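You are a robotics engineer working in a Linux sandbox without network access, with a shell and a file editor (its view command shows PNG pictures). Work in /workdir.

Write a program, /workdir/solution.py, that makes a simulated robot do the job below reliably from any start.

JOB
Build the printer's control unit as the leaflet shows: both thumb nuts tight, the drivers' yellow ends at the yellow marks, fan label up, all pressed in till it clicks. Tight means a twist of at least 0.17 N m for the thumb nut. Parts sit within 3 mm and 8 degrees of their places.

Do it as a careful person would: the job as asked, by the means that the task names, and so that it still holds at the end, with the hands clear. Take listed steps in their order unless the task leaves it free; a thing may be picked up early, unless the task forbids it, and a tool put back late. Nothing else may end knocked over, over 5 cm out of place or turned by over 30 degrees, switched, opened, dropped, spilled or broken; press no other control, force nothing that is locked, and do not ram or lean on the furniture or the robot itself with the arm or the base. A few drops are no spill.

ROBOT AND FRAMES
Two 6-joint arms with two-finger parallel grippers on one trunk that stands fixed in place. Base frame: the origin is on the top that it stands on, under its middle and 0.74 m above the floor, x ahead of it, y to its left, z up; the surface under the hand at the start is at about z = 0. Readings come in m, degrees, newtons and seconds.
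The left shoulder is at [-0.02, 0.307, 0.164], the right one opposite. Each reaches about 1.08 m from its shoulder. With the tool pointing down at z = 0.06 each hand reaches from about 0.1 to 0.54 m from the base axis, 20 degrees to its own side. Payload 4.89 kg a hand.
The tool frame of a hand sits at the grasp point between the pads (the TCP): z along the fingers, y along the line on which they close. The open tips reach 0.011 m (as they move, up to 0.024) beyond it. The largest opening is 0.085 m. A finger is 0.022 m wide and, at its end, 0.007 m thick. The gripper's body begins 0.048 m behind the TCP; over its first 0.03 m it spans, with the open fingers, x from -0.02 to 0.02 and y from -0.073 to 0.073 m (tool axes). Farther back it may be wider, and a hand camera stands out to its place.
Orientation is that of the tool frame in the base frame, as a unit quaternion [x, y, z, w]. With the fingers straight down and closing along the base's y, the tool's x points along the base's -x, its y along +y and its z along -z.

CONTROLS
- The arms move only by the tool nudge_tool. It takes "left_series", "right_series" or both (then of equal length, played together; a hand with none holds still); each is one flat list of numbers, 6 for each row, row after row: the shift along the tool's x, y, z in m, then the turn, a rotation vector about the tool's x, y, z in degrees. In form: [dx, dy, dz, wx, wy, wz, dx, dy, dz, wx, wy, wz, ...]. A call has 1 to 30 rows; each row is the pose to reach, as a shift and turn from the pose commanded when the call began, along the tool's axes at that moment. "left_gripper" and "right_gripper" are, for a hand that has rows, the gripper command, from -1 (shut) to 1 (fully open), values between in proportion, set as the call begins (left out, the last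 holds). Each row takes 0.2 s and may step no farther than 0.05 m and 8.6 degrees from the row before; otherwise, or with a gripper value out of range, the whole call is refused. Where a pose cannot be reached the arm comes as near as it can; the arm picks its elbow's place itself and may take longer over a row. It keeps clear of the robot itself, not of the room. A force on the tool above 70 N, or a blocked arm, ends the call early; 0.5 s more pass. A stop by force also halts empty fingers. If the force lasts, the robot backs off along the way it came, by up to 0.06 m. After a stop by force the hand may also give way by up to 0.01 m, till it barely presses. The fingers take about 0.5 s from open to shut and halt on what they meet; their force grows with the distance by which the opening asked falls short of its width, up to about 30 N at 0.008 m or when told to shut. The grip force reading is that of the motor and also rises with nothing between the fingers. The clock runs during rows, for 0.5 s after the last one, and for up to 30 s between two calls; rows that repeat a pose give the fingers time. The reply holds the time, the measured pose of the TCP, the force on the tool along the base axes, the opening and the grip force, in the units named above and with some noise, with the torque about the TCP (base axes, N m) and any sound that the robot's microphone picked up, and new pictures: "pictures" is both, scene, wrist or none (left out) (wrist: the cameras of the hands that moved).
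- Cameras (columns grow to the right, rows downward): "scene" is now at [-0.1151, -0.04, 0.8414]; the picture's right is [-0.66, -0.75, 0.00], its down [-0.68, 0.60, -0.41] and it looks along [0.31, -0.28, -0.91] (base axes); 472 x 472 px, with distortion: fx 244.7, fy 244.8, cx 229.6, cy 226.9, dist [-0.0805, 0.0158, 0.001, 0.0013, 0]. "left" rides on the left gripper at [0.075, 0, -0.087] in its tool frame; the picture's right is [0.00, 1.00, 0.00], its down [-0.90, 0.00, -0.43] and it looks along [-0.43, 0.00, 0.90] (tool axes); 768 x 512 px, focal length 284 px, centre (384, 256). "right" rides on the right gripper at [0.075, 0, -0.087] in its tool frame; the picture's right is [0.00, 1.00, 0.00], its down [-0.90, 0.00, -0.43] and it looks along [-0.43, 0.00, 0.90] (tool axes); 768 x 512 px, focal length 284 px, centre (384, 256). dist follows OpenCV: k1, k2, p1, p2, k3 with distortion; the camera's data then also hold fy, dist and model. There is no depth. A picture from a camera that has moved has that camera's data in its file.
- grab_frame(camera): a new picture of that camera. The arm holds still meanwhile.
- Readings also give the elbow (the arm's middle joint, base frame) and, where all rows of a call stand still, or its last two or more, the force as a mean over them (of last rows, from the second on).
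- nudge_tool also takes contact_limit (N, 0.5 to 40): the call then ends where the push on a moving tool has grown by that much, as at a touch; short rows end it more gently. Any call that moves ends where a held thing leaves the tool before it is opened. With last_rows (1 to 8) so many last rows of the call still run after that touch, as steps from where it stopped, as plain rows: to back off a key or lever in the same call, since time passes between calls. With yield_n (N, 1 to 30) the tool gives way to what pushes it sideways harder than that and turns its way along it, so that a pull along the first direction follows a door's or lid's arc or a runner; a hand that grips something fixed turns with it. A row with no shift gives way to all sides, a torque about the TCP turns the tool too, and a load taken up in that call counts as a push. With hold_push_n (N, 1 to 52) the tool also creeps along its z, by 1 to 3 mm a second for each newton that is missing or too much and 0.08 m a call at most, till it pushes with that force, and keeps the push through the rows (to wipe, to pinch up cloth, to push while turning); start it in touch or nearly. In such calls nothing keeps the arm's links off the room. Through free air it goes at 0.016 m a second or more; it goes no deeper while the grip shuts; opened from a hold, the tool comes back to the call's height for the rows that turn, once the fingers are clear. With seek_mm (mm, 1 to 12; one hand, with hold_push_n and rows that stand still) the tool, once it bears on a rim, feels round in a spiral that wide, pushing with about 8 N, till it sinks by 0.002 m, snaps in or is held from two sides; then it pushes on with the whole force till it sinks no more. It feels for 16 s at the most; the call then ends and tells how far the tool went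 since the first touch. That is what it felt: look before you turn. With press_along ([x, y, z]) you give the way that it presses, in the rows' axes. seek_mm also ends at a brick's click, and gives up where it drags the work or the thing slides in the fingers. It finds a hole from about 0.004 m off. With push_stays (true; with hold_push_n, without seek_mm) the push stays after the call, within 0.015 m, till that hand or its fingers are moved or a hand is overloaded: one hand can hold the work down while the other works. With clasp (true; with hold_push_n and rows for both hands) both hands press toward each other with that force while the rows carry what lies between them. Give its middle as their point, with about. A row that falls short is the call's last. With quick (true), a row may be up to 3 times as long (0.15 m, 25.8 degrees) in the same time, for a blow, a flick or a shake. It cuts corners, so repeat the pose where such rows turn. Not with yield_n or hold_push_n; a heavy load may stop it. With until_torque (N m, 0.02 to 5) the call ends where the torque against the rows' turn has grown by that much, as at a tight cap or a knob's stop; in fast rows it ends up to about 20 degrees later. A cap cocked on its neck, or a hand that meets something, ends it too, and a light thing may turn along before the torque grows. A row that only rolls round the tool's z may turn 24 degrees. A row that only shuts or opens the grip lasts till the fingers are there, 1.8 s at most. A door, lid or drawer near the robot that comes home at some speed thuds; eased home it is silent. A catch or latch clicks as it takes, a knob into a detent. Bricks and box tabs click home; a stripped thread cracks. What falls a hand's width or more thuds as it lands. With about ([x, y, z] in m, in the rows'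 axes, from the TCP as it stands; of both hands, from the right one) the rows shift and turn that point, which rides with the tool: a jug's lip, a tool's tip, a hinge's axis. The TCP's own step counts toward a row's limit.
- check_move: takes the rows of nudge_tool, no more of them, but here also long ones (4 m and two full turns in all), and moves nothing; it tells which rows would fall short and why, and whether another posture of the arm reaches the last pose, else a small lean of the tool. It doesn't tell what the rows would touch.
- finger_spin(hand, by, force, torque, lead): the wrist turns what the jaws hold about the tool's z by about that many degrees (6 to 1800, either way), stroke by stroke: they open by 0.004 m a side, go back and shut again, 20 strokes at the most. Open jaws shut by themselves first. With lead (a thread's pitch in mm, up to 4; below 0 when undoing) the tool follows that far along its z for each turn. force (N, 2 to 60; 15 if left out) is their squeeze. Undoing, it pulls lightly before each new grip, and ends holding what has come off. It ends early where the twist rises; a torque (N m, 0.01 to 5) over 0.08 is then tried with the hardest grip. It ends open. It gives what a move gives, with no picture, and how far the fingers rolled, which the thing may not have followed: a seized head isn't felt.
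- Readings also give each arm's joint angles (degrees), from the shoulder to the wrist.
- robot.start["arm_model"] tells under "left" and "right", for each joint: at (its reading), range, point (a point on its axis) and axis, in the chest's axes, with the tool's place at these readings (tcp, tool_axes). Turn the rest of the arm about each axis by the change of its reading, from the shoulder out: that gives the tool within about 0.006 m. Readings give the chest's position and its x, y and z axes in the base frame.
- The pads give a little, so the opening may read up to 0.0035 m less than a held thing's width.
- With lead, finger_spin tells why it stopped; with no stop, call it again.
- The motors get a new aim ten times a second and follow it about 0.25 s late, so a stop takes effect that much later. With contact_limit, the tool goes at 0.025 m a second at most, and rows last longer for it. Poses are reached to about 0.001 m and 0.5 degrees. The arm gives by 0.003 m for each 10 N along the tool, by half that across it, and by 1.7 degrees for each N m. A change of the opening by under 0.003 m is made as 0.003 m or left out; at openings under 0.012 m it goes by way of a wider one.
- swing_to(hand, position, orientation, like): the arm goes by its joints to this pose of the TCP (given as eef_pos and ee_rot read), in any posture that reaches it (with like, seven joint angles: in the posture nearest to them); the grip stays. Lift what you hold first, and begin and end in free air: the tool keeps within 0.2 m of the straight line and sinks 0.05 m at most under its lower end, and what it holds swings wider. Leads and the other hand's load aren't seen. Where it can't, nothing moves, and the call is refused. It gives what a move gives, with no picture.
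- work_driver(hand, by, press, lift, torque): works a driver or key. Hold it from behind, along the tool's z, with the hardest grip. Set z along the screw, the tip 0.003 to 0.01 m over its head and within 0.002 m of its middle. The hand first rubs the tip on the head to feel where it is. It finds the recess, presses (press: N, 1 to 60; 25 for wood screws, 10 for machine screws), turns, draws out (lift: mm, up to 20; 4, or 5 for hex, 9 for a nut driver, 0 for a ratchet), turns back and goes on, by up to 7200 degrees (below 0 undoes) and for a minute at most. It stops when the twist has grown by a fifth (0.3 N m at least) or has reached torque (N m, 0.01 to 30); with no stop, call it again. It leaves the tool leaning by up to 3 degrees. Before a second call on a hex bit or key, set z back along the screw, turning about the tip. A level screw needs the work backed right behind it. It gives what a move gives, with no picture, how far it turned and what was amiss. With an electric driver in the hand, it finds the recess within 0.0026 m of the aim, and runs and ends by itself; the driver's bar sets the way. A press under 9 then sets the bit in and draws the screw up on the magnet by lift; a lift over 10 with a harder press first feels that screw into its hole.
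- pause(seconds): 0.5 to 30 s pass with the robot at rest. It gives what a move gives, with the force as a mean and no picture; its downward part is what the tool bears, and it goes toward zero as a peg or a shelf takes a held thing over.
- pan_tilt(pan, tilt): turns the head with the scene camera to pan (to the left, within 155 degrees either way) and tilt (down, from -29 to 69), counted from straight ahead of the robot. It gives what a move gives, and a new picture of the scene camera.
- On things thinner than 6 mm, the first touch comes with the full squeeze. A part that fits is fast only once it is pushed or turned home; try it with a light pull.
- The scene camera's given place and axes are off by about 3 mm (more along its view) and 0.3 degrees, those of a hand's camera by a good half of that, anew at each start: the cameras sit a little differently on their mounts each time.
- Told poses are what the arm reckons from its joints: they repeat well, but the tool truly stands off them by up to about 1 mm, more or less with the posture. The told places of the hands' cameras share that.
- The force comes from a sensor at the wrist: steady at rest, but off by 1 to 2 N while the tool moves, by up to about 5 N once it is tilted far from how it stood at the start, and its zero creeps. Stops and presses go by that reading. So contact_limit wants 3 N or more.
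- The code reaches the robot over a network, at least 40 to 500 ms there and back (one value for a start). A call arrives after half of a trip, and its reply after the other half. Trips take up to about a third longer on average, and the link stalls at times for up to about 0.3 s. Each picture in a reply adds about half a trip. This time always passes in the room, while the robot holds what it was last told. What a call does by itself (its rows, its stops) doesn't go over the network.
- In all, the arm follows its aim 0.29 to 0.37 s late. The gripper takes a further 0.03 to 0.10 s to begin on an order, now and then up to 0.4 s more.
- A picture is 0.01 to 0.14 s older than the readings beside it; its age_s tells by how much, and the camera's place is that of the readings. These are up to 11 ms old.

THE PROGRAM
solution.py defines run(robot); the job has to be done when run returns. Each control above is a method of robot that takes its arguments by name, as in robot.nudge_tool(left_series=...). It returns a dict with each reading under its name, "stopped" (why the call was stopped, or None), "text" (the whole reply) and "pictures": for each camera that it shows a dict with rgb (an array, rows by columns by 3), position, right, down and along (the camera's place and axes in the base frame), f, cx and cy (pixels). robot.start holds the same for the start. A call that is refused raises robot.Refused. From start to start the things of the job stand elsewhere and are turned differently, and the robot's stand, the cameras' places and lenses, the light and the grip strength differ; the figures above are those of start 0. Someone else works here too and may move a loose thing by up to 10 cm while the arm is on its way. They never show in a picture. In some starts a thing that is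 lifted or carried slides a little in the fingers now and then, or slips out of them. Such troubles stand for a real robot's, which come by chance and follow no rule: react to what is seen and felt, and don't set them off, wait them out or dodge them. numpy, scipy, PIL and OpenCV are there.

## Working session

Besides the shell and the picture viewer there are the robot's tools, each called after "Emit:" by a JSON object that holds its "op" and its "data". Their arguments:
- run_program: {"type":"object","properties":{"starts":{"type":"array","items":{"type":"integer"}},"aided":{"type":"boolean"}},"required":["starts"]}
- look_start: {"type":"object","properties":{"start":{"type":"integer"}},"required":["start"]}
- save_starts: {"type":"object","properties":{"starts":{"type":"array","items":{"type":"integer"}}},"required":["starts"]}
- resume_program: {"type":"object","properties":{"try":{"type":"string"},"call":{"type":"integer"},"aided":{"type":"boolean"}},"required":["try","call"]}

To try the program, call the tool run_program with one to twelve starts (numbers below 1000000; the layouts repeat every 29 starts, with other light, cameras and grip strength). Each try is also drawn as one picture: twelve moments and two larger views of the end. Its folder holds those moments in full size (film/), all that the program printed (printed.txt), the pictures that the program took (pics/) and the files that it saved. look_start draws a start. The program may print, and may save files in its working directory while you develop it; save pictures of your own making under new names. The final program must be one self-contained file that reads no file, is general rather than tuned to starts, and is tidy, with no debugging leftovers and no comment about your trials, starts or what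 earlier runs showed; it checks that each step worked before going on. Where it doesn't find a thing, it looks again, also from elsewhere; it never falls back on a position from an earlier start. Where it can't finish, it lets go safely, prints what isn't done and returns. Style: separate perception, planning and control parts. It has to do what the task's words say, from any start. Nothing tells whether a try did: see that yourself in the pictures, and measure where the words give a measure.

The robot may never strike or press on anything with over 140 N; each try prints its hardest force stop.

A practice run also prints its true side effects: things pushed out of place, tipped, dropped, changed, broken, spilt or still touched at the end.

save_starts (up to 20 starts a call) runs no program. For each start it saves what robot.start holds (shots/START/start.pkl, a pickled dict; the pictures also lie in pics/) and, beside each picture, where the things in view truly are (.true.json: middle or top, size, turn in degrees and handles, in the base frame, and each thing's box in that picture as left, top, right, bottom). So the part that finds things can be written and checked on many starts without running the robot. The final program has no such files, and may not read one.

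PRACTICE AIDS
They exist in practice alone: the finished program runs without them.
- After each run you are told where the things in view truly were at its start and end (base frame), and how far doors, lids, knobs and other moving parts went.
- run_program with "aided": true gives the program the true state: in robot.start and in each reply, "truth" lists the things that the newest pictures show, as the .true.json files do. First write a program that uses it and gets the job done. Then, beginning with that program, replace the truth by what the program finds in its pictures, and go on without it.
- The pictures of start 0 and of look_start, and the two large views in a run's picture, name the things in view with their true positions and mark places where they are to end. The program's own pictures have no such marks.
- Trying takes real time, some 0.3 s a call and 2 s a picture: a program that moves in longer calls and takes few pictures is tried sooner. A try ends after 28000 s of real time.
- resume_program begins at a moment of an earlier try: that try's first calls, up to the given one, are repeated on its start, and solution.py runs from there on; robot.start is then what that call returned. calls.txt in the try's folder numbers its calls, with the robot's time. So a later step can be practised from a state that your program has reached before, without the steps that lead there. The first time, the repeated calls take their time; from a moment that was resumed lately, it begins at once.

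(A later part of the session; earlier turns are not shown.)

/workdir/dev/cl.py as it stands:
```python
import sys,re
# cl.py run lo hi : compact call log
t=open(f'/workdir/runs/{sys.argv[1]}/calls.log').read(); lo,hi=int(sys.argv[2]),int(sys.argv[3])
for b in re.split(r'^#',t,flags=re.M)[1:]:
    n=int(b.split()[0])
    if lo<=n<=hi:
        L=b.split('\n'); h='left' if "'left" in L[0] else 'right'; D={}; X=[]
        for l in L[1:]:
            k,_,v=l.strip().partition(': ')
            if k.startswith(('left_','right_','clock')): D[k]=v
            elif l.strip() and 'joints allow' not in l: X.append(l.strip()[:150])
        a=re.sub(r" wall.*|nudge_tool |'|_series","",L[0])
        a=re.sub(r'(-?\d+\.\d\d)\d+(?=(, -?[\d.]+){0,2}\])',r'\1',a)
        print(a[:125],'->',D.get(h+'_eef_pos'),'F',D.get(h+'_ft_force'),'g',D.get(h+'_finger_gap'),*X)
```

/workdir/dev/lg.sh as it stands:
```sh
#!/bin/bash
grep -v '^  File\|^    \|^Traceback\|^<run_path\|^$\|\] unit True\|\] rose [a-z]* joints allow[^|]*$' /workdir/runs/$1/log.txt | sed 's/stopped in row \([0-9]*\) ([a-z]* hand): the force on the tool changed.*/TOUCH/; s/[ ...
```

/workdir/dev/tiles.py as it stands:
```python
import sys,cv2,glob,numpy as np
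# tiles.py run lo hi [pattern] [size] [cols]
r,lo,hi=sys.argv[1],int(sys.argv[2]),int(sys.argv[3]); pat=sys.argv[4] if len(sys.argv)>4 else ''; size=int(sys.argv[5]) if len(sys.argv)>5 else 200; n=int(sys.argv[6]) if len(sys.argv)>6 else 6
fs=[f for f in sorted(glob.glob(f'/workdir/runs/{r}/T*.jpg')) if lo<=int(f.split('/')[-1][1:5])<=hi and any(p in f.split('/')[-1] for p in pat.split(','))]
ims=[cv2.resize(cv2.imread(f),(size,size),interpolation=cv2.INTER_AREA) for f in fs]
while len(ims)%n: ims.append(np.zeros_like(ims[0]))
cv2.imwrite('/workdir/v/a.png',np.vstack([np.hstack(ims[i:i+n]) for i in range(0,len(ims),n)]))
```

```bash
cd /workdir; for s in 149 153 150; do dev/lg.sh 024_start$s 180 | sed -n '/===== red fuse/,$p' | grep -v "refit chassis"; done; python dev/cl.py 024_start149 44 54 | cut -c1-250;  python dev/tiles.py 024_start149 30 100 see,unit,hand 300 5
```

```text
[28 97s] ===== red fuse wall 117 cpu 20 mem 154
[29 100s] examine red fu L0.67 A0.78 B1.00 OK [0.47 -0.2459 0.0025] [1. 0. 0.] [0. -0.5 0.6] [0.3 0. 0.] [('blade fuse', [1.0, -0.1, 0.5], 90)]
[29 100s] plan red fuse left final lean 48 42 w 18.8 area 25 [0.4027 -0.1375] 0.1s
[30 102s] refit fuse stand True 0.57 [1.7 0.3 2.5] [0. 0. 0.1] z 0.0 0.2s
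[31 105s] see red fu L0.97 A-0.09 B1.00 OK [0.4703 -0.2457 0.0025] [1. 0. 0.] [0. 0.4 0.2] [0.1 0. 0.] [('blade fuse', [0.7, -0.3, 0.5], 90)]
[35 114s] picked 0.0187
[37 119s] inhand red fuse 0.51 [-0.3 -0.1 0.] [0. 0. -0.]
[37 119s] refit fuse stand True 0.69 [-0.1 1.6 -0.] [0. 0. 0.3] z 0.0 0.1s
[38 122s] inhand red fuse 0.86 [-0.3 -0. 0.1] [0. -0. -0.]
[38 122s] refit fuse stand False 0.53 [0. 0. 0.] [0. 0. 0.] z 0.0 0.3s
[50 153s] feel red fuse True rim 6.5 probes 10 moved [-1.5 -0.3 -6.6] F [-0.3 0.1 4.5]
[51 154s] feed red fuse True short 0.0 calls 12 [1.4 -0.6 -0.2] [-0.2 0.2 0.2] tool [-1.2 -0.6 -0.]
[51 154s] let_go red fuse foot z 4.9 F [-0.9 0.2 8.1]
[53 157s] plan red fuse left final lean 0 0 w 5.0 area 191 [0.2431 -0.3203] 0.3s
[55 162s] see red fu L0.39 A-0.37 B0.70 NO [0.3999 -0.1393 0.0147] [0. 0. 1.] [-3.3 0.9 0.] [0. 0. -0.6] []
[56 164s] examine red fu L0.59 A-0.49 B0.70 NO [0.4021 -0.1373 0.0147] [0. 0. 1.] [-1.4 -1.3 0.] [0. 0. 4.] [('blade fuse', [-0.1, 11.3, -7.7], 90)]
[56 164s] TROUBLE the red fuse is not where it was ['carry_out', 'move_on', 'pick']
[56 164s] result False
[26 93s] ===== red fuse wall 112 cpu 24 mem 159
[27 95s] examine red fu L0.93 A0.77 B1.00 OK [0.4917 -0.0078 0.0025] [1. 0. 0.] [0. 0. -0.8] [0.2 -0. 0.] [('blade fuse', [-0.7, -0.2, 0.5], 90)]
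[27 95s] plan red fuse left table lean 0 0 w 18.8 area 51 [0.4922 0.0232] 0.5s
[28 100s] see red fu L0.89 A0.74 B1.00 OK [0.4918 -0.0074 0.0025] [1. 0. 0.] [0. -0.3 0.1] [0.1 -0. 0.] [('blade fuse', [-0.8, -0.6, 0.5], 90)]
[32 106s] picked 0.0187
[33 110s] inhand red fuse 0.56 [-0.4 0.2 0.1] [-0. 0. 0.]
[35 115s] let_go red fuse foot z -0.2 F [-0.4 0.5 0.9]
[37 118s] plan red fuse left final lean 48 42 w 18.8 area 25 [0.4039 0.0613] 0.1s
[39 122s] refit fuse stand True 0.81 [0.1 0.8 2.5] [0. 0. 0.1] z 0.0 0.1s
[41 127s] see red fu L0.96 A0.59 B1.00 OK [0.4877 0.0306 0.0025] [1. 0. 0.] [0. -0.3 -0.9] [-0.7 -0. -0.] [('blade fuse', [-0.7, -0.6, 0.5], 90)]
[45 134s] picked 0.0187
[46 139s] inhand red fuse 0.87 [0.1 0.1 0.] [-0. -0. 0.]
[46 139s] refit fuse stand True 0.85 [-0.5 -0.2 0.] [0. 0. -0.3] z 0.0 0.1s
[47 141s] inhand red fuse 0.66 [-0.7 0.1 -0.2] [-0. 0. 0.]
[47 141s] refit fuse stand False 0.63 [0. 0. 0.] [0. 0. 0.] z 0.0 0.1s
[51 150s] feel red fuse True rim 6.9 probes 2 moved [-0.9 -0.4 -7.] F [-0.9 -1.5 2.3]
[52 151s] feed red fuse True short 0.0 calls 4 [1. -0.7 -0.1] [-0. 0. 0.] tool [-0.8 -0.7 -0.]
[52 151s] let_go red fuse foot z 5.1 F [-0.9 -0.8 1.3]
[54 153s] plan red fuse left final lean 0 0 w 5.0 area 191 [0.2807 -0.1341] 0.4s
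[56 158s] see red fu L0.85 A0.30 B0.70 OK [0.404 0.0609 0.0147] [0. 0. 1.] [0. -0.7 0.] [0. 0. -1.2] [('blade fuse', [0.0, 0.1, -0.7], 0)]
[60 164s] picked 0.0053
[62 170s] inhand red fuse 0.66 [0.5 0.4 0.1] [0. 0. -0.]
[63 172s] inhand red fuse 0.84 [0.5 0.3 0.1] [0. 0. -0.]
[66 180s] feel red fuse True rim 6.7 probes 1 moved [0.5 -0.2 -2.6] F [1. 2.8 11.8]
[67 181s] feed red fuse True short 0.0 calls 3 [0.2 0.4 1.] [0.2 0.1 0.1] tool [0.4 0.2 -0.]
[68 181s] press [16, 26, 36, 44] calls 0 click True moved [0. 0. -0.1] gap 0.0053
[68 181s] let_go red fuse foot z 17.5 F [1. 1.8 7.8]
[73 192s] bear red fuse left 0.6 gap 0.0
[77 199s] press [24, 36, 48] calls 3 click False moved [0.5 -0.1 -0.3] gap 0.0
[78 200s] result True
[27 104s] ===== red fuse wall 121 cpu 24 mem 126
[28 106s] examine red fu L0.92 A0.73 B0.98 OK [0.1592 -0.0787 0.0025] [1. 0. 0.] [0. 0.9 -0.7] [-0.8 0. -0.] [('blade fuse', [-0.2, 0.7, 0.5], 90)]
[28 106s] plan red fuse left final lean 41 49 w 18.8 area 22 [0.354 0.1119] 0.1s
[29 110s] refit fuse stand True 0.68 [-0.9 0.6 0.7] [0. 0. -0.1] z 0.0 0.2s
[30 112s] see red fu L0.91 A0.57 B0.98 OK [0.1586 -0.0787 0.0025] [1. 0. 0.] [0. -0.5 -0.3] [-0.5 0. -0.] [('blade fuse', [0.4, 0.7, 0.5], 90)]
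[34 121s] picked 0.0187
[36 127s] inhand red fuse 0.92 [-0.1 0.1 0.1] [0. -0. -0.]
[36 127s] refit fuse stand True 0.8 [0.5 0.3 -0.] [0. 0. 0.] z 0.0 0.1s
[37 130s] inhand red fuse 0.76 [0. 0. -0.] [-0. 0. 0.]
[37 130s] refit fuse stand True 0.68 [-0.2 0.3 0.] [0. 0. 0.6] z 0.0 0.1s
[39 135s] feed red fuse True short 0.0 calls 1 [0.3 -0.5 -0.7] [-0.1 -0.1 0.1] tool [-0.7 -0.5 0.]
[39 135s] let_go red fuse foot z 4.5 F [-0.3 0.1 -1.]
[41 138s] plan red fuse left final lean 0 0 w 5.0 area 191 [0.239 -0.0834] 0.3s
[43 143s] see red fu L0.86 A0.33 B0.70 OK [0.353 0.112 0.0147] [0. 0. 1.] [0.7 -0.2 0.] [0. 0. -1.1] [('blade fuse', [-0.0, -0.0, -0.7], 0)]
[47 151s] picked 0.0052
[49 156s] inhand red fuse 0.83 [0.5 0.3 0.1] [-0. 0. -0.]
[50 160s] inhand red fuse 0.89 [0.5 0.5 0.1] [-0. 0. 0.]
[53 169s] feel red fuse True rim 6.9 probes 1 moved [0.4 0. -2.8] F [-0.8 2.9 11.6]
[54 170s] feed red fuse True short 0.0 calls 3 [0.5 0.6 0.8] [-0.2 0.2 -0.1] tool [0.6 0.5 -0.]
[55 171s] press [16, 26, 36, 44] calls 0 click True moved [0. 0. 0.] gap 0.0052
[55 171s] let_go red fuse foot z 17.5 F [-1.4 3.2 9.1]
[60 183s] bear red fuse left 0.4 gap 0.0
[64 191s] press [24, 36, 48] calls 3 click False moved [1.2 -3.5 0.] gap 0.0
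[65 192s] result True
44 {left: 9 rows [-0.0005, -0.0007, -0.0005, 0.0, 0.0, 0.0]} -> [0.4015, -0.1145, 0.0366] F [-3.2, 0.8, 19.9] g 0.0187
45 {left: 9 rows [0.0, 0.0014, 0.0, 0.0, 0.0, 0.0]} -> [0.4003, -0.1144, 0.0367] F [-3.2, 0.9, 19.6] g 0.0187
46 {left: 9 rows [-0.0005, -0.0014, -0.0005, 0.0, 0.0, 0.0]} -> [0.4017, -0.1136, 0.0367] F [-2.9, 1.1, 19.6] g 0.0187
47 {left: 9 rows [0.0, 0.0014, 0.0, 0.0, 0.0, 0.0]} -> [0.4005, -0.114, 0.0367] F [-3.4, 1.0, 19.4] g 0.0187
48 {left: 9 rows [0.001, -0.0014, 0.0009, 0.0, 0.0, 0.0]} -> [0.4021, -0.1146, 0.0368] F [-2.4, 1.0, 17.0] g 0.0187
49 {left: 9 rows [0.0, 0.0014, 0.0, 0.0, 0.0, 0.0]} -> [0.4007, -0.1145, 0.0367] F [-3.0, 0.8, 17.0] g 0.0187
50 {left: 9 rows [-0.0016, -0.0007, -0.0014, 0.0, 0.0, 0.0]} -> [0.401, -0.1127, 0.0307] F [-0.3, 0.1, 4.5] g 0.0187
51 {left: 2 rows [-0.0013, 0.0, 0.0015, 0.0, 0.0, 0.0], contact_limit: 4} -> [0.4011, -0.1126, 0.0305] F [-0.9, 0.2, 8.1] g 0.0187
52 {left: 1 rows [0.0, 0.0, 0.0, 0.0, 0.0, 0.0], left_gripper: -0.371764705882353} -> [0.4011, -0.1125, 0.0305] F [-0.2, 0.2, 3.1] g 0.0269
53 {left: 4 rows [0.0, -0.0, -0.03, 0.0, 0.0, 0.0]} -> [0.4005, -0.0924, 0.0501] F [-0.7, 0.1, 2.6] g 0.0269
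54 {left: 3 rows [0.0192, 0.0, -0.0212, 0.0, 0.0, 0.0], quick: True} -> [0.4004, -0.0923, 0.0791] F [-0.4, -0.3, 2.9] g 0.0269
```

View /workdir/v/a.png

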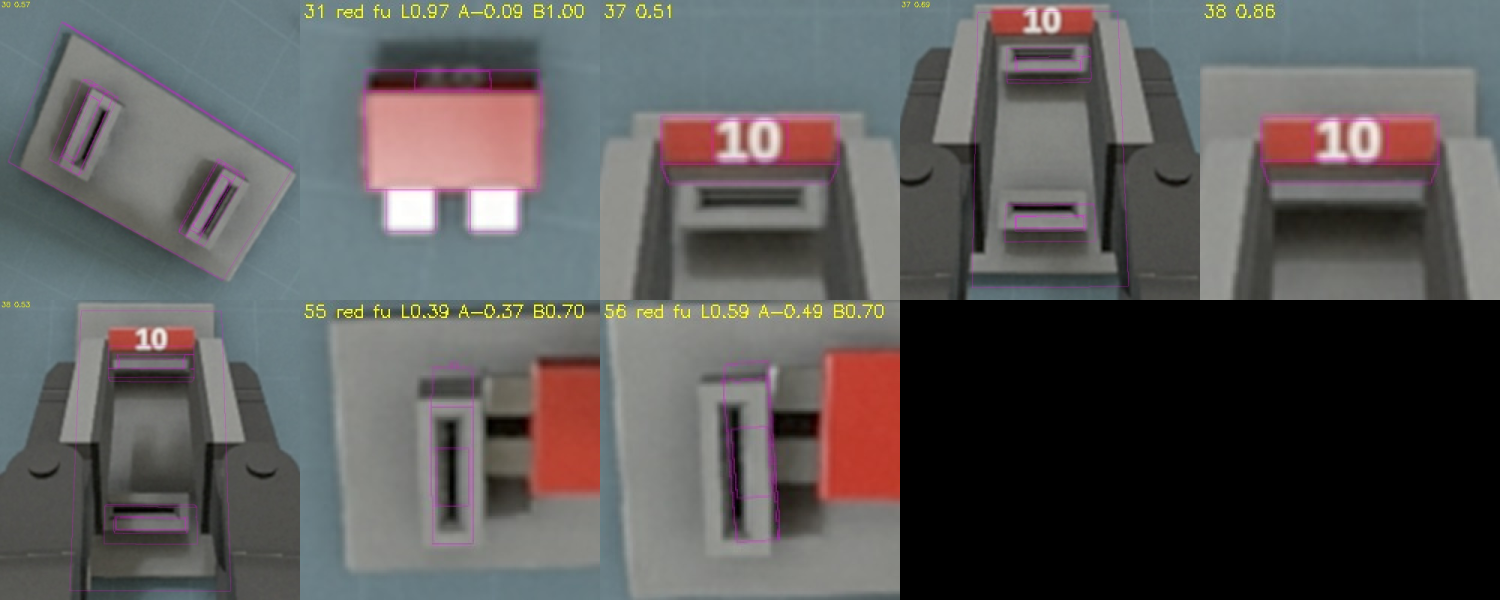

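```bash
cd /workdir && wc -l src/* && cat src/60_control.py
```

```text
   141 src/10_geometry.py
   400 src/20_models.py
   254 src/30_fit.py
    19 src/32_camera.py
   176 src/34_colour.py
   139 src/38_survey.py
   146 src/40_scene.py
   429 src/50_planning.py
   165 src/60_control.py
   247 src/70_skills.py
   113 src/80_job.py
  2229 total


# =============================================================================
# Control: moving the arms and reading their sensors
# =============================================================================

class Trouble(Exception):
    """A step didn't go as planned."""


def between(a, b, share):
    rotation = Rotation.from_rotvec(share * Rotation.from_matrix(a[:3, :3].T @ b[:3, :3]).as_rotvec())
    return pose(a[:3, 3] + share * (b[:3, 3] - a[:3, 3]), a[:3, :3] @ rotation.as_matrix())


def paced(path, stride, swing=5 * DEG, eased=False):
    """Poses along a path (without its first one) that lie at most a stride and a swing apart."""
    marks = np.cumsum([0] + [max(distance(a, b) / stride, angle_between(a, b) / swing) + 1e-9
                             for a, b in zip(path, path[1:])])
    count = int(marks[-1] * (1.34 if eased else 1)) + 1
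    shares = np.arange(1, count + 1) / count
    if eased:
        shares = np.interp(shares, (0, 0.25, 0.75, 1), (0, 1 / 6, 5 / 6, 1))
    places = np.interp(shares * marks[-1], marks, np.arange(len(path)))
    firsts = np.minimum(places.astype(int), len(path) - 2)
    return [between(path[i], path[i + 1], place - i) for i, place in zip(firsts, places)]


def at_height(frame, z):
    return shifted(frame, UP * (z - frame[2, 3]))


class Arm:
    """One arm with its gripper and hand camera. `tool` is the measured pose, `aim` the commanded one."""
    PARKED = {'left': (-8, -25, 115, 90, 90, 0), 'right': (-163, -10, 112, 102, 90, -60)}
    GIVE = np.array([0.2, 0.2, 0.39]) * MM  # for each newton along the tool's axes

    def __init__(self, robot, name):
        self.robot, self.name, self.other = robot, name, None
        self.chain = Chain(name, robot.start)
        self.park_joints = np.array(self.PARKED[name]) * DEG
        self.park_pose, self.parked = self.chain.tool(self.park_joints), np.vstack(self.chain.spheres(self.park_joints))
        self.read(robot.start)
        self.aim, self.clicked = self.tool, False
        self.camera = HandCamera(Picture.from_reply(robot.start['pictures'][name]), self.tool, self.gap)

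    def read(self, reply):
        rotation = Rotation.from_quat(reply[self.name + '_ee_rot']).as_matrix()
        self.tool = pose(reply[self.name + '_eef_pos'], rotation)
        self.joints = np.delete(reply[self.name + '_joint angles'], 2) * DEG
        self.gap = reply[self.name + '_finger_gap']
        self.force = np.array(reply[self.name + '_ft_force'])
        self.reply = reply

    def call(self, control, **arguments):
        try:
            self.read(getattr(self.robot, control)(**arguments))
        except self.robot.Refused as refusal:
            raise Trouble(f'{control} was refused: {refusal}') from refusal
        self.clicked |= bool(re.search('heard:.*(snap|click)', self.reply['text']))

    def spheres(self):
        return np.vstack(self.chain.spheres(self.joints))

    def is_parked(self):
        return np.abs(self.joints - self.park_joints).max() < 5 * DEG

    def picture(self):
        """The newest picture of the hand camera; it is taken now unless the last move brought one."""
        reply = self.reply if self.name in self.reply['pictures'] else self.robot.grab_frame(camera=self.name)
        spheres = np.vstack([*self.chain.spheres(self.joints)[:3], self.other.spheres()])
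        picture = Picture.from_reply(reply['pictures'][self.name])
        return self.camera.corrected(picture, self.tool, self.gap, spheres + (0, 0, 0, 9 * MM))

    def follow(self, tools, gap=None, look=False, pressing=False, **options):
        """Send the tool through these poses; False if a contact limit ended that early."""
        if gap is not None:
            options[self.name + '_gripper'] = float(np.clip(2 * gap / FULL_GAP - 1, -1, 1))
        while tools:
            moves = [inverse(self.aim) @ tool for tool in tools[:30]]
            moves = list(itertools.takewhile(lambda move: angle_between(move, np.eye(4)) < 160 * DEG, moves))
            rows = [(*move[:3, 3], *Rotation.from_matrix(move[:3, :3]).as_rotvec(degrees=True)) for move in moves]
            goal, tools = tools[len(moves) - 1], tools[len(moves):]
            if look and not tools:
                options['pictures'] = 'wrist'
            self.call('nudge_tool', **{self.name + '_series': np.ravel(rows).tolist()}, **options)
            stopped, miss = self.reply['stopped'], distance(goal, self.tool)
            arrived = miss < 2 * MM and angle_between(goal, self.tool) < 1 * DEG
            self.aim = self.tool if stopped else goal if pressing else between(goal, self.tool, 0.5 if arrived else 1)
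            if stopped and 'contact_limit' in options:
                return False
            if stopped or miss > 20 * MM:
                raise Trouble(f'the {self.name} arm did not get there ({stopped})')
        return True

    def grip(self, gap):
        self.follow([self.aim], gap=gap)

    def line(self, goal, stride=10 * MM):
        self.follow(paced([self.aim, goal], stride))

    def creep(self, *path, look=False):
        """Go along a path slowly enough to stop at an obstacle."""
        if not self.follow(paced([self.aim, *path], 5 * MM) + [path[-1]], contact_limit=8, look=look):
            raise Trouble(f'the {self.name} hand met something')

    def reach(self, goal, look=False):
        """Go over a nearby goal and gently down to it."""
        top = max(self.aim[2, 3], goal[2, 3])
        self.creep(at_height(self.aim, top), at_height(goal, top), goal, look=look)

    def touch_down(self, z):
        """Sink till the hand or what it holds bears on something, to height z at most; tells whether it does."""
        return not self.follow(paced([self.aim, at_height(self.aim, z)], 1.2 * MM), contact_limit=4)

    def press(self, forces, widen=False):
        """Push down with these forces in turn till there is a click; then ease off, widening the grip if asked."""
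        for force in forces:
            if not self.clicked:
                axes = self.tool[:3, :3]
                goal = shifted(self.tool, -axes @ (self.GIVE * axes[2]) * force)
                self.follow(paced([self.aim, goal], 2 * MM) + [goal], pressing=True)
        self.follow(paced([self.aim, self.tool], 4 * MM), gap=self.gap + 5 * MM if widen else None)

    def spin(self, torque, lead):
        """Screw on what is between the fingers; tells whether it came tight."""
        for _ in range(6):
            self.call('finger_spin', hand=self.name, by=1800, lead=lead / MM, torque=torque)
            self.aim = self.tool
            if self.reply['stopped']:
                break
        return 'rose to the torque' in str(self.reply['stopped'])

    def fly(self, legs, **options):
        """Go quickly along several paths in turn, with a short halt at the end of each."""
        tools, goal = [], legs[-1][-1]
        for leg in legs:
            if len(leg) > 2 or distance(*leg) > 1 * MM or angle_between(*leg) > 1 * DEG:
                tools += paced(leg, 70 * MM, 16 * DEG, eased=True) + leg[-1:]
        self.follow(tools + [goal], quick=True, **options)
        if angle_between(goal, self.tool) > 4 * DEG:
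            raise Trouble(f'the {self.name} arm did not turn as it should')

    def cross(self, goal, terrain, load=None, gap=None, look=False):
        points = hand_points(self.gap, load if gap is None else hand_points(gap))
        route = next(filter(None, (plan_route(self.chain, self.aim, goal, terrain, points, self.other.spheres(), margin)
                                   for margin in (WIDE, NARROW, LAST_RESORT))), None)
        if route is None:
            raise Trouble(f'no way for the {self.name} arm')
        legs = [[self.aim, route[0]], route, [route[-1], goal]]
        if gap is not None and gap > self.gap + 3 * MM and distance(self.aim, route[0]) > 2 * MM:
            self.fly(legs[:1])
            legs = legs[1:]
        self.fly(legs, gap=gap, look=look)

    def travel(self, goal, terrain, load=None, gap=None, look=False):
        """Rise, cross over and come down at the goal, with the other arm out of the way.
        The load is points in the tool frame."""
        if not self.other.is_parked():
            self.other.cross(self.other.park_pose, terrain)
        self.cross(goal, terrain, load, gap, look)

    def can_travel(self, goal, terrain, load=None):
        points = hand_points(FULL_GAP) if load is None else hand_points(self.gap, load)
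        return plan_route(self.chain, self.aim, goal, terrain, points, self.other.parked, NARROW) is not None
```

```bash
cd /workdir && cat src/70_skills.py src/80_job.py
```

```text
# =============================================================================
# Control: looking, picking, placing and fastening
# =============================================================================

NUT_TORQUE, NUT_LEAD = 0.23, 0.8 * MM
PROBES = sorted(itertools.product(np.arange(-3, 4) * 0.7 * MM, np.arange(-2, 3) * 0.7 * MM),
                key=lambda offset: np.hypot(offset[0], 1.4 * offset[1]))[:23]


class Hold:
    """A part in a hand; `frame` is its pose in the tool frame."""

    def __init__(self, arm, thing, grasp):
        self.arm, self.thing, self.kind, self.grasp, self.up = arm, thing, thing.kind, grasp, arm.tool[2, :3]
        miss = inverse(arm.tool) @ thing.frame @ grasp.frame
        centred = pose(miss[:3, 3] * (1, 0, 1), turn(1, np.arctan2(miss[0, 2], miss[0, 0])))
        self.frame = self.expected = centred @ inverse(grasp.frame)

    def points(self):
        return apply(self.frame, edge_points(self.kind.shape, 12 * MM))

    def tool_for(self, place, lift=0.0):
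        return shifted(place, UP * lift) @ inverse(self.frame)

    def height_over(self, place):
        return (self.arm.tool @ self.frame)[2, 3] - place[2, 3]

    def has_slid(self):
        return distance(self.frame, self.expected) > 2.5 * MM or angle_between(self.frame, self.expected) > 0.1 * DEG

    def check(self):
        width = self.grasp.width
        if not max(0 if self.grasp.rough else width - 3.5 * MM, 1 * MM) < self.arm.gap < width + 2.5 * MM:
            raise Trouble(f'the {self.kind.name} is not in the fingers as it should be')

    def look(self):
        """Measure how the part sits in the fingers; returns the picture without it."""
        picture = self.arm.picture()
        guess = self.frame if self.has_slid() else self.expected
        frame = fit_in_hand(self.kind, Colouring(picture), self.arm.tool, guess, self.up)
        if frame is not None:
            self.frame = frame
        return picture.without(self.kind.shape, self.arm.tool @ self.frame)

    def carry(self, place, terrain):
        """Bring the part over a place and take a picture there."""
        over = terrain.lifted(self.tool_for(place), hand_points(self.arm.gap, self.points()))
        self.arm.travel(over, terrain, load=self.points(), look=True)

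    def is_walled(self):
        """Whether the part resists a small shift sideways, as it does in its opening."""
        arm, start, force = self.arm, self.arm.aim, self.arm.force
        arm.follow([start @ pose((0, 2 * MM, 0))] * 2, pressing=True)
        resistance = (arm.force - force) @ start[:3, 1]
        arm.line(start)
        return resistance < -2.5

    def is_in(self, seat):
        """Whether the part has got past the rim of its opening."""
        if self.arm.clicked:
            return True
        excess = self.height_over(seat) - self.kind.fit.catch
        return excess < 0 if abs(excess) > (4 if self.has_slid() else 0.8) * MM else self.is_walled()

    def feel_round(self):
        """Tap on the rim all round till the part sinks; tells whether it did."""
        arm, rim = self.arm, self.arm.tool
        across = rim[:3, 1]
        for x, y in PROBES:
            over = shifted(rim, x * np.cross(UP, across) + y * across + UP * MM)
            arm.follow([at_height(arm.aim, over[2, 3])] * 2 + [over] * 2
                       + paced([over, shifted(over, -UP * (self.kind.fit.tap + MM))], 1.8 * MM), pressing=True)
            self.check()
            if arm.clicked or arm.tool[2, 3] < rim[2, 3] - 1.6 * MM:
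                return True
        arm.line(shifted(rim, UP * 2 * MM))
        return False

    def feed(self, seat, short):
        """Lower the part into its opening, at most to `short` above its seat."""
        for _ in range(3):
            if not self.arm.clicked:
                self.arm.touch_down(self.tool_for(seat, short or -2.5 * MM)[2, 3])
            self.check()
            if self.is_in(seat):
                return True
            if not self.feel_round():
                break
        return False


class Cell:
    """Both arms at the table, with what is known of it."""
    SURVEY_OFFSETS = np.array([(0, 0, 0), (-35, 45, 0), (-15, -45, -20), (-55, 0, 20)]) * MM

    def __init__(self, robot):
        self.arms = left, right = Arm(robot, 'left'), Arm(robot, 'right')
        left.other, right.other = right, left
        self.scene = Scene([arm.chain.shoulder for arm in self.arms])
        self.offsets, self.hold = itertools.cycle(self.SURVEY_OFFSETS), None

    def survey(self):
        """Look the whole table over, each time from other places."""
        terrain, offset, pictures = self.scene.terrain(), next(self.offsets), []
        for name, tool in SURVEY_VIEWS:
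            arm = next(arm for arm in self.arms if arm.name == name)
            view = terrain.lifted(shifted(tool, offset), hand_points(FULL_GAP))
            if arm.can_travel(view, terrain):
                arm.travel(view, terrain, gap=FULL_GAP, look=True)
                pictures.append(arm.picture())
        if not self.scene.remap(pictures):
            raise Trouble('the chassis is not in sight')
        self.measure(self.scene.unit, BOARD_ON_CHASSIS, 0.2)

    def measure(self, base, offset, reach):
        """Look closely at a place on the unit or the stand."""
        if not base.refit(self.look_at(base.seat(offset)[:3, 3], reach), offset):
            raise Trouble(f'the {base.kind.name} is not where it seemed to be')

    def look_at(self, point, reach, avoid=None):
        terrain = self.scene.terrain()
        for arm, tool in itertools.islice(views_of(point, reach, self.arms, terrain, avoid), 12):
            if arm.can_travel(tool, terrain):
                arm.travel(tool, terrain, gap=FULL_GAP, look=True)
                return arm.picture()
        raise Trouble('no camera gets a view')

    def examine(self, thing):
        """Look closely at a thing, from a second side if in doubt; tells whether it is there."""
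        colourings = []
        for _ in range(2):
            avoid = colourings[0].picture.eye[:3, 3] if colourings else None
            picture = self.look_at(thing.centre, 0.14 + 0.55 * thing.kind.shape.radius, avoid)
            colourings.append(self.scene.learn(picture))
            sighting = thing.relocate(colourings, 14 * MM, trust=0)
            if sighting.is_convincing or sighting.worth < 1:
                break
        return sighting.is_convincing

    def things_like(self, kind):
        """The things of a kind: those that are known, then those that a close look confirms."""
        yield from reversed(self.scene.known(kind))
        for thing in self.scene.suspects(kind):
            if self.examine(thing):
                self.scene.add(thing)
                yield thing

    def pick(self, planner, transfer):
        """Take a part after a last look; False if it lies otherwise than was planned for."""
        thing, arm, grasp, terrain = planner.thing, transfer.arm, transfer.grasp, self.scene.terrain()
        planned, gap = thing.frame, grasp.width + 2 * SIDE_ROOM
        arm.travel(lookout(planned @ grasp.frame, terrain), terrain, gap=FULL_GAP, look=True)
        if not thing.relocate([self.scene.learn(arm.picture())], 8 * MM, trust=0.15).is_convincing:
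            if not self.examine(thing):
                raise Trouble(f'the {thing.kind.name} is not where it was')
        tool = thing.frame @ grasp.frame
        if (distance(planned, thing.frame) > 15 * MM or angle_between(planned, thing.frame) > 20 * DEG
                or planned[2, :3] @ thing.frame[2, :3] < np.cos(3 * DEG) or planner.room(arm, tool, gap) < -1 * MM):
            return False
        arm.travel(backed_off(tool, thing.kind), terrain, gap=gap)
        arm.creep(tool)
        arm.grip(0)
        hold = Hold(arm, thing, grasp)
        hold.check()
        self.hold = hold
        self.scene.loose.remove(thing)
        arm.line(shifted(arm.aim, UP * 20 * MM))
        hold.check()
        return True

    def let_go(self, room):
        arm, kind = self.hold.arm, self.hold.kind
        arm.grip(min(arm.gap + 2 * room, FULL_GAP))
        self.hold = None
        arm.line(backed_off(arm.aim, kind))

    def set_down(self, place):
        """Put the held part on the table."""
        hold = self.hold
        hold.carry(place, self.scene.terrain())
        self.scene.learn(hold.look())
        doubt = (6 if hold.has_slid() or hold.grasp.rough else 3) * MM
        hold.arm.reach(hold.tool_for(place, doubt))
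        hold.arm.touch_down(hold.tool_for(place, -doubt)[2, 3])
        self.let_go(SIDE_ROOM)
        self.scene.loose.append(Thing(hold.kind, hold.kind.settled(place)))

    def insert(self, base, offset):
        """Bring the held part into an opening of the unit or the stand, by what the hand camera sees of
        both and then by touch. Returns how far the fingers have to keep it from going home."""
        hold, arm, kind = self.hold, self.hold.arm, self.hold.kind
        hold.carry(base.seat(offset), self.scene.terrain())
        for height, from_afar in ((9 * MM, True), (3.5 * MM, False), (3.5 * MM, False)):
            hold.check()
            if base.kind is STAND:  # the fingers hide much of it
                base.refit(hold.look(), offset, least=0.7)
            elif not base.refit(hold.look(), offset) and from_afar:
                raise Trouble('the chassis is not where it was')
            seat, terrain = base.seat(offset), self.scene.terrain()
            short = max(-terrain.room_at_work(hold.tool_for(seat), hold.grasp.width + 2 * RELEASE_ROOM), 0)
            if short > allowed_shortfall(kind) + 1.5 * MM or arm.chain.solve(hold.tool_for(seat)) is None:
                raise Trouble(f'the {kind.name} has slid too far in the fingers')
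            short = min(short, allowed_shortfall(kind)) if short > 1 * MM else 0
            arm.reach(hold.tool_for(seat, kind.fit.travel + height + 2 * MM * hold.has_slid()), look=from_afar)
            arm.clicked = False
            if not from_afar and hold.feed(seat, short):
                return short
        raise Trouble(f'the {kind.name} does not go in')

    def bear_on(self, step):
        """Set the fingertips on a part in its seat. Returns the arm and how high the part stands over
        its seat; None if the fingers meet nothing."""
        kind, seat, terrain = step.kind, self.scene.unit.seat(step.seat), self.scene.terrain()
        arms = sorted(self.arms, key=lambda arm: arm.is_parked())
        presses = (press for margin in (WIDE, NARROW)
                   for press in TransferPlanner(arms, self.scene, Thing(kind, seat), [seat], margin).presses())
        arm, tool = next(((arm, tool) for arm, tool in presses if arm.can_travel(tool, terrain)), (None, None))
        if arm is None:
            raise Trouble(f'no hand gets on top of the {kind.name}')
        arm.travel(shifted(tool, UP * 25 * MM), terrain, gap=kind.fit.spread)
        arm.reach(shifted(tool, UP * (kind.fit.travel + 2 * MM)))
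        return arm, tool if arm.touch_down(tool[2, 3] - 4 * MM) else None

    def put_aside(self):
        """Put the held part down in the open, turned as it was picked up."""
        hold, terrain = self.hold, self.scene.terrain()
        planner = TransferPlanner(self.arms, self.scene, hold.thing, [hold.thing.frame], NARROW)
        places = itertools.islice(planner.open_places(hold.arm, hold.grasp), 20)
        hold.frame = hold.expected
        places = (place for place in places if hold.arm.can_travel(hold.tool_for(place), terrain, hold.points()))
        self.set_down(next(places, hold.thing.frame))

    def free_hands(self):
        """Put down what a hand holds, and lift the hands clear."""
        if self.hold and self.hold.arm.gap > 1 * MM:
            self.put_aside()
        self.hold = None
        for arm in self.arms:
            if arm.tool[2, 3] < 0.12:
                arm.grip(min(arm.gap + 2 * RELEASE_ROOM, FULL_GAP))
                arm.line(arm.aim @ pose((0, 0, -30 * MM)))
            clear = arm.aim.copy()
            clear[0, 3], clear[2, 3] = min(clear[0, 3], 0.55), max(clear[2, 3], 0.17)
            if distance(clear, arm.aim) > 5 * MM and arm.chain.solve(clear) is not None:
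                arm.line(clear, 20 * MM)


# =============================================================================
# The job: the leaflet's steps, one after the other
# =============================================================================

class Task:
    """One step of the leaflet. After any trouble it looks the table over anew and tries again."""
    ATTEMPTS, TRANSFERS = 8, 9

    def __init__(self, cell, step):
        self.cell, self.scene, self.step, self.kind = cell, cell.scene, step, step.kind
        self.failures, self.is_fast = Counter(), False

    def carry_out(self):
        """Tells whether the part is in its place and fast."""
        for attempt in range(self.ATTEMPTS):
            try:
                if attempt or self.scene.unit is None:
                    self.cell.free_hands()
                    self.cell.survey()
                for _ in range(self.TRANSFERS):
                    if self.step in self.scene.done:
                        self.secure()
                        return True
                    self.move_on()
            except Trouble as trouble:
                print(f'{self.kind.name}: {trouble}')
        return False

    def plan(self):
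        """The planner and transfer for some part of the kind, and what the part is bound for."""
        stand = next(self.cell.things_like(STAND), None) if self.kind in FUSES else None
        for thing in self.cell.things_like(self.kind):
            base, offsets = (stand, HOLDERS) if stand and not thing.raised else (self.scene.unit, [self.step.seat])
            seats, failed = [base.seat(offset) for offset in offsets], [key for key, n in self.failures.items() if n > 1]
            planners = [TransferPlanner(self.cell.arms, self.scene, thing, seats, margin) for margin in (WIDE, NARROW)]
            for shunned, planner in itertools.product([failed, []] if failed else [[]], planners):
                if transfer := planner.next_transfer(shunned):
                    return planner, transfer, base
        raise Trouble(f'no {self.kind.name} is in sight and within reach')

    def move_on(self):
        """Pick the part up and put it on the table, in the fuse stand or in its seat."""
        planner, transfer, base = self.plan()
        offset = inverse(base.frame) @ transfer.target
        if transfer.final and base.kind is STAND:
            self.cell.measure(base, offset, 0.15)
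        self.failures[transfer.key] += 1
        if self.cell.pick(planner, transfer):
            if not transfer.final:
                self.cell.set_down(transfer.target)
            elif base is self.scene.unit:
                self.seat_part(offset)
            else:
                self.cell.insert(base, offset)
                self.cell.let_go(SIDE_ROOM)
                self.scene.loose.append(Thing(self.kind, base.seat(offset), raised=True))
        self.failures[transfer.key] -= 1

    def seat_part(self, offset):
        cell, hold, arm = self.cell, self.cell.hold, self.cell.hold.arm
        short = cell.insert(self.scene.unit, offset)
        if self.kind is BOARD:
            arm.press([8])
            self.is_fast = True
        elif self.kind is not NUT and not short:
            arm.press([16, 26, 36, 44])
            if not arm.clicked and not hold.is_walled():
                raise Trouble(f'the {self.kind.name} is not in its opening')
        self.scene.tick_off(self.step)
        if self.kind is NUT:
            cell.hold = None
            self.is_fast = arm.spin(NUT_TORQUE, NUT_LEAD)
            arm.line(backed_off(arm.aim, NUT))
        else:
            self.is_fast |= arm.clicked
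            cell.let_go(RELEASE_ROOM)

    def secure(self):
        """Make sure that a part in its seat is fast: a nut tight and down, any other part pressed home."""
        if self.is_fast and self.kind is not NUT:
            return
        arm, tool = self.cell.bear_on(self.step)
        if tool is None:
            self.scene.take_back()
            raise Trouble(f'the {self.kind.name} is not in its seat')
        if self.kind is not NUT:
            arm.clicked = False
            arm.press([24, 36, 48], widen=self.kind.fit.spread > 0)
            self.is_fast = True
        height = arm.tool[2, 3] - tool[2, 3]
        arm.line(shifted(tool, UP * 20 * MM))
        if (arm.clicked and self.kind is not NUT) or (self.is_fast and height < 2 * MM):
            return
        self.is_fast = False
        if self.kind is not NUT:
            self.scene.take_back()
            raise Trouble(f'the {self.kind.name} does not go home')
        arm.grip(34 * MM)
        arm.reach(shifted(tool, UP * (height + NUT.fit.floor - NUT.fit.top - 1.5 * MM)))
        self.is_fast = arm.spin(NUT_TORQUE, NUT_LEAD)
        raise Trouble('the thumb nut has to be checked again')


def run(robot):
    cell = Cell(robot)
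    undone = list(itertools.dropwhile(lambda step: Task(cell, step).carry_out(), LEAFLET))
    try:
        cell.free_hands()
    except Trouble as trouble:
        print(f'The hands may not be clear: {trouble}')
    print('Not done: ' + ', '.join(step.kind.name for step in undone) if undone else 'The control unit is built.')
```

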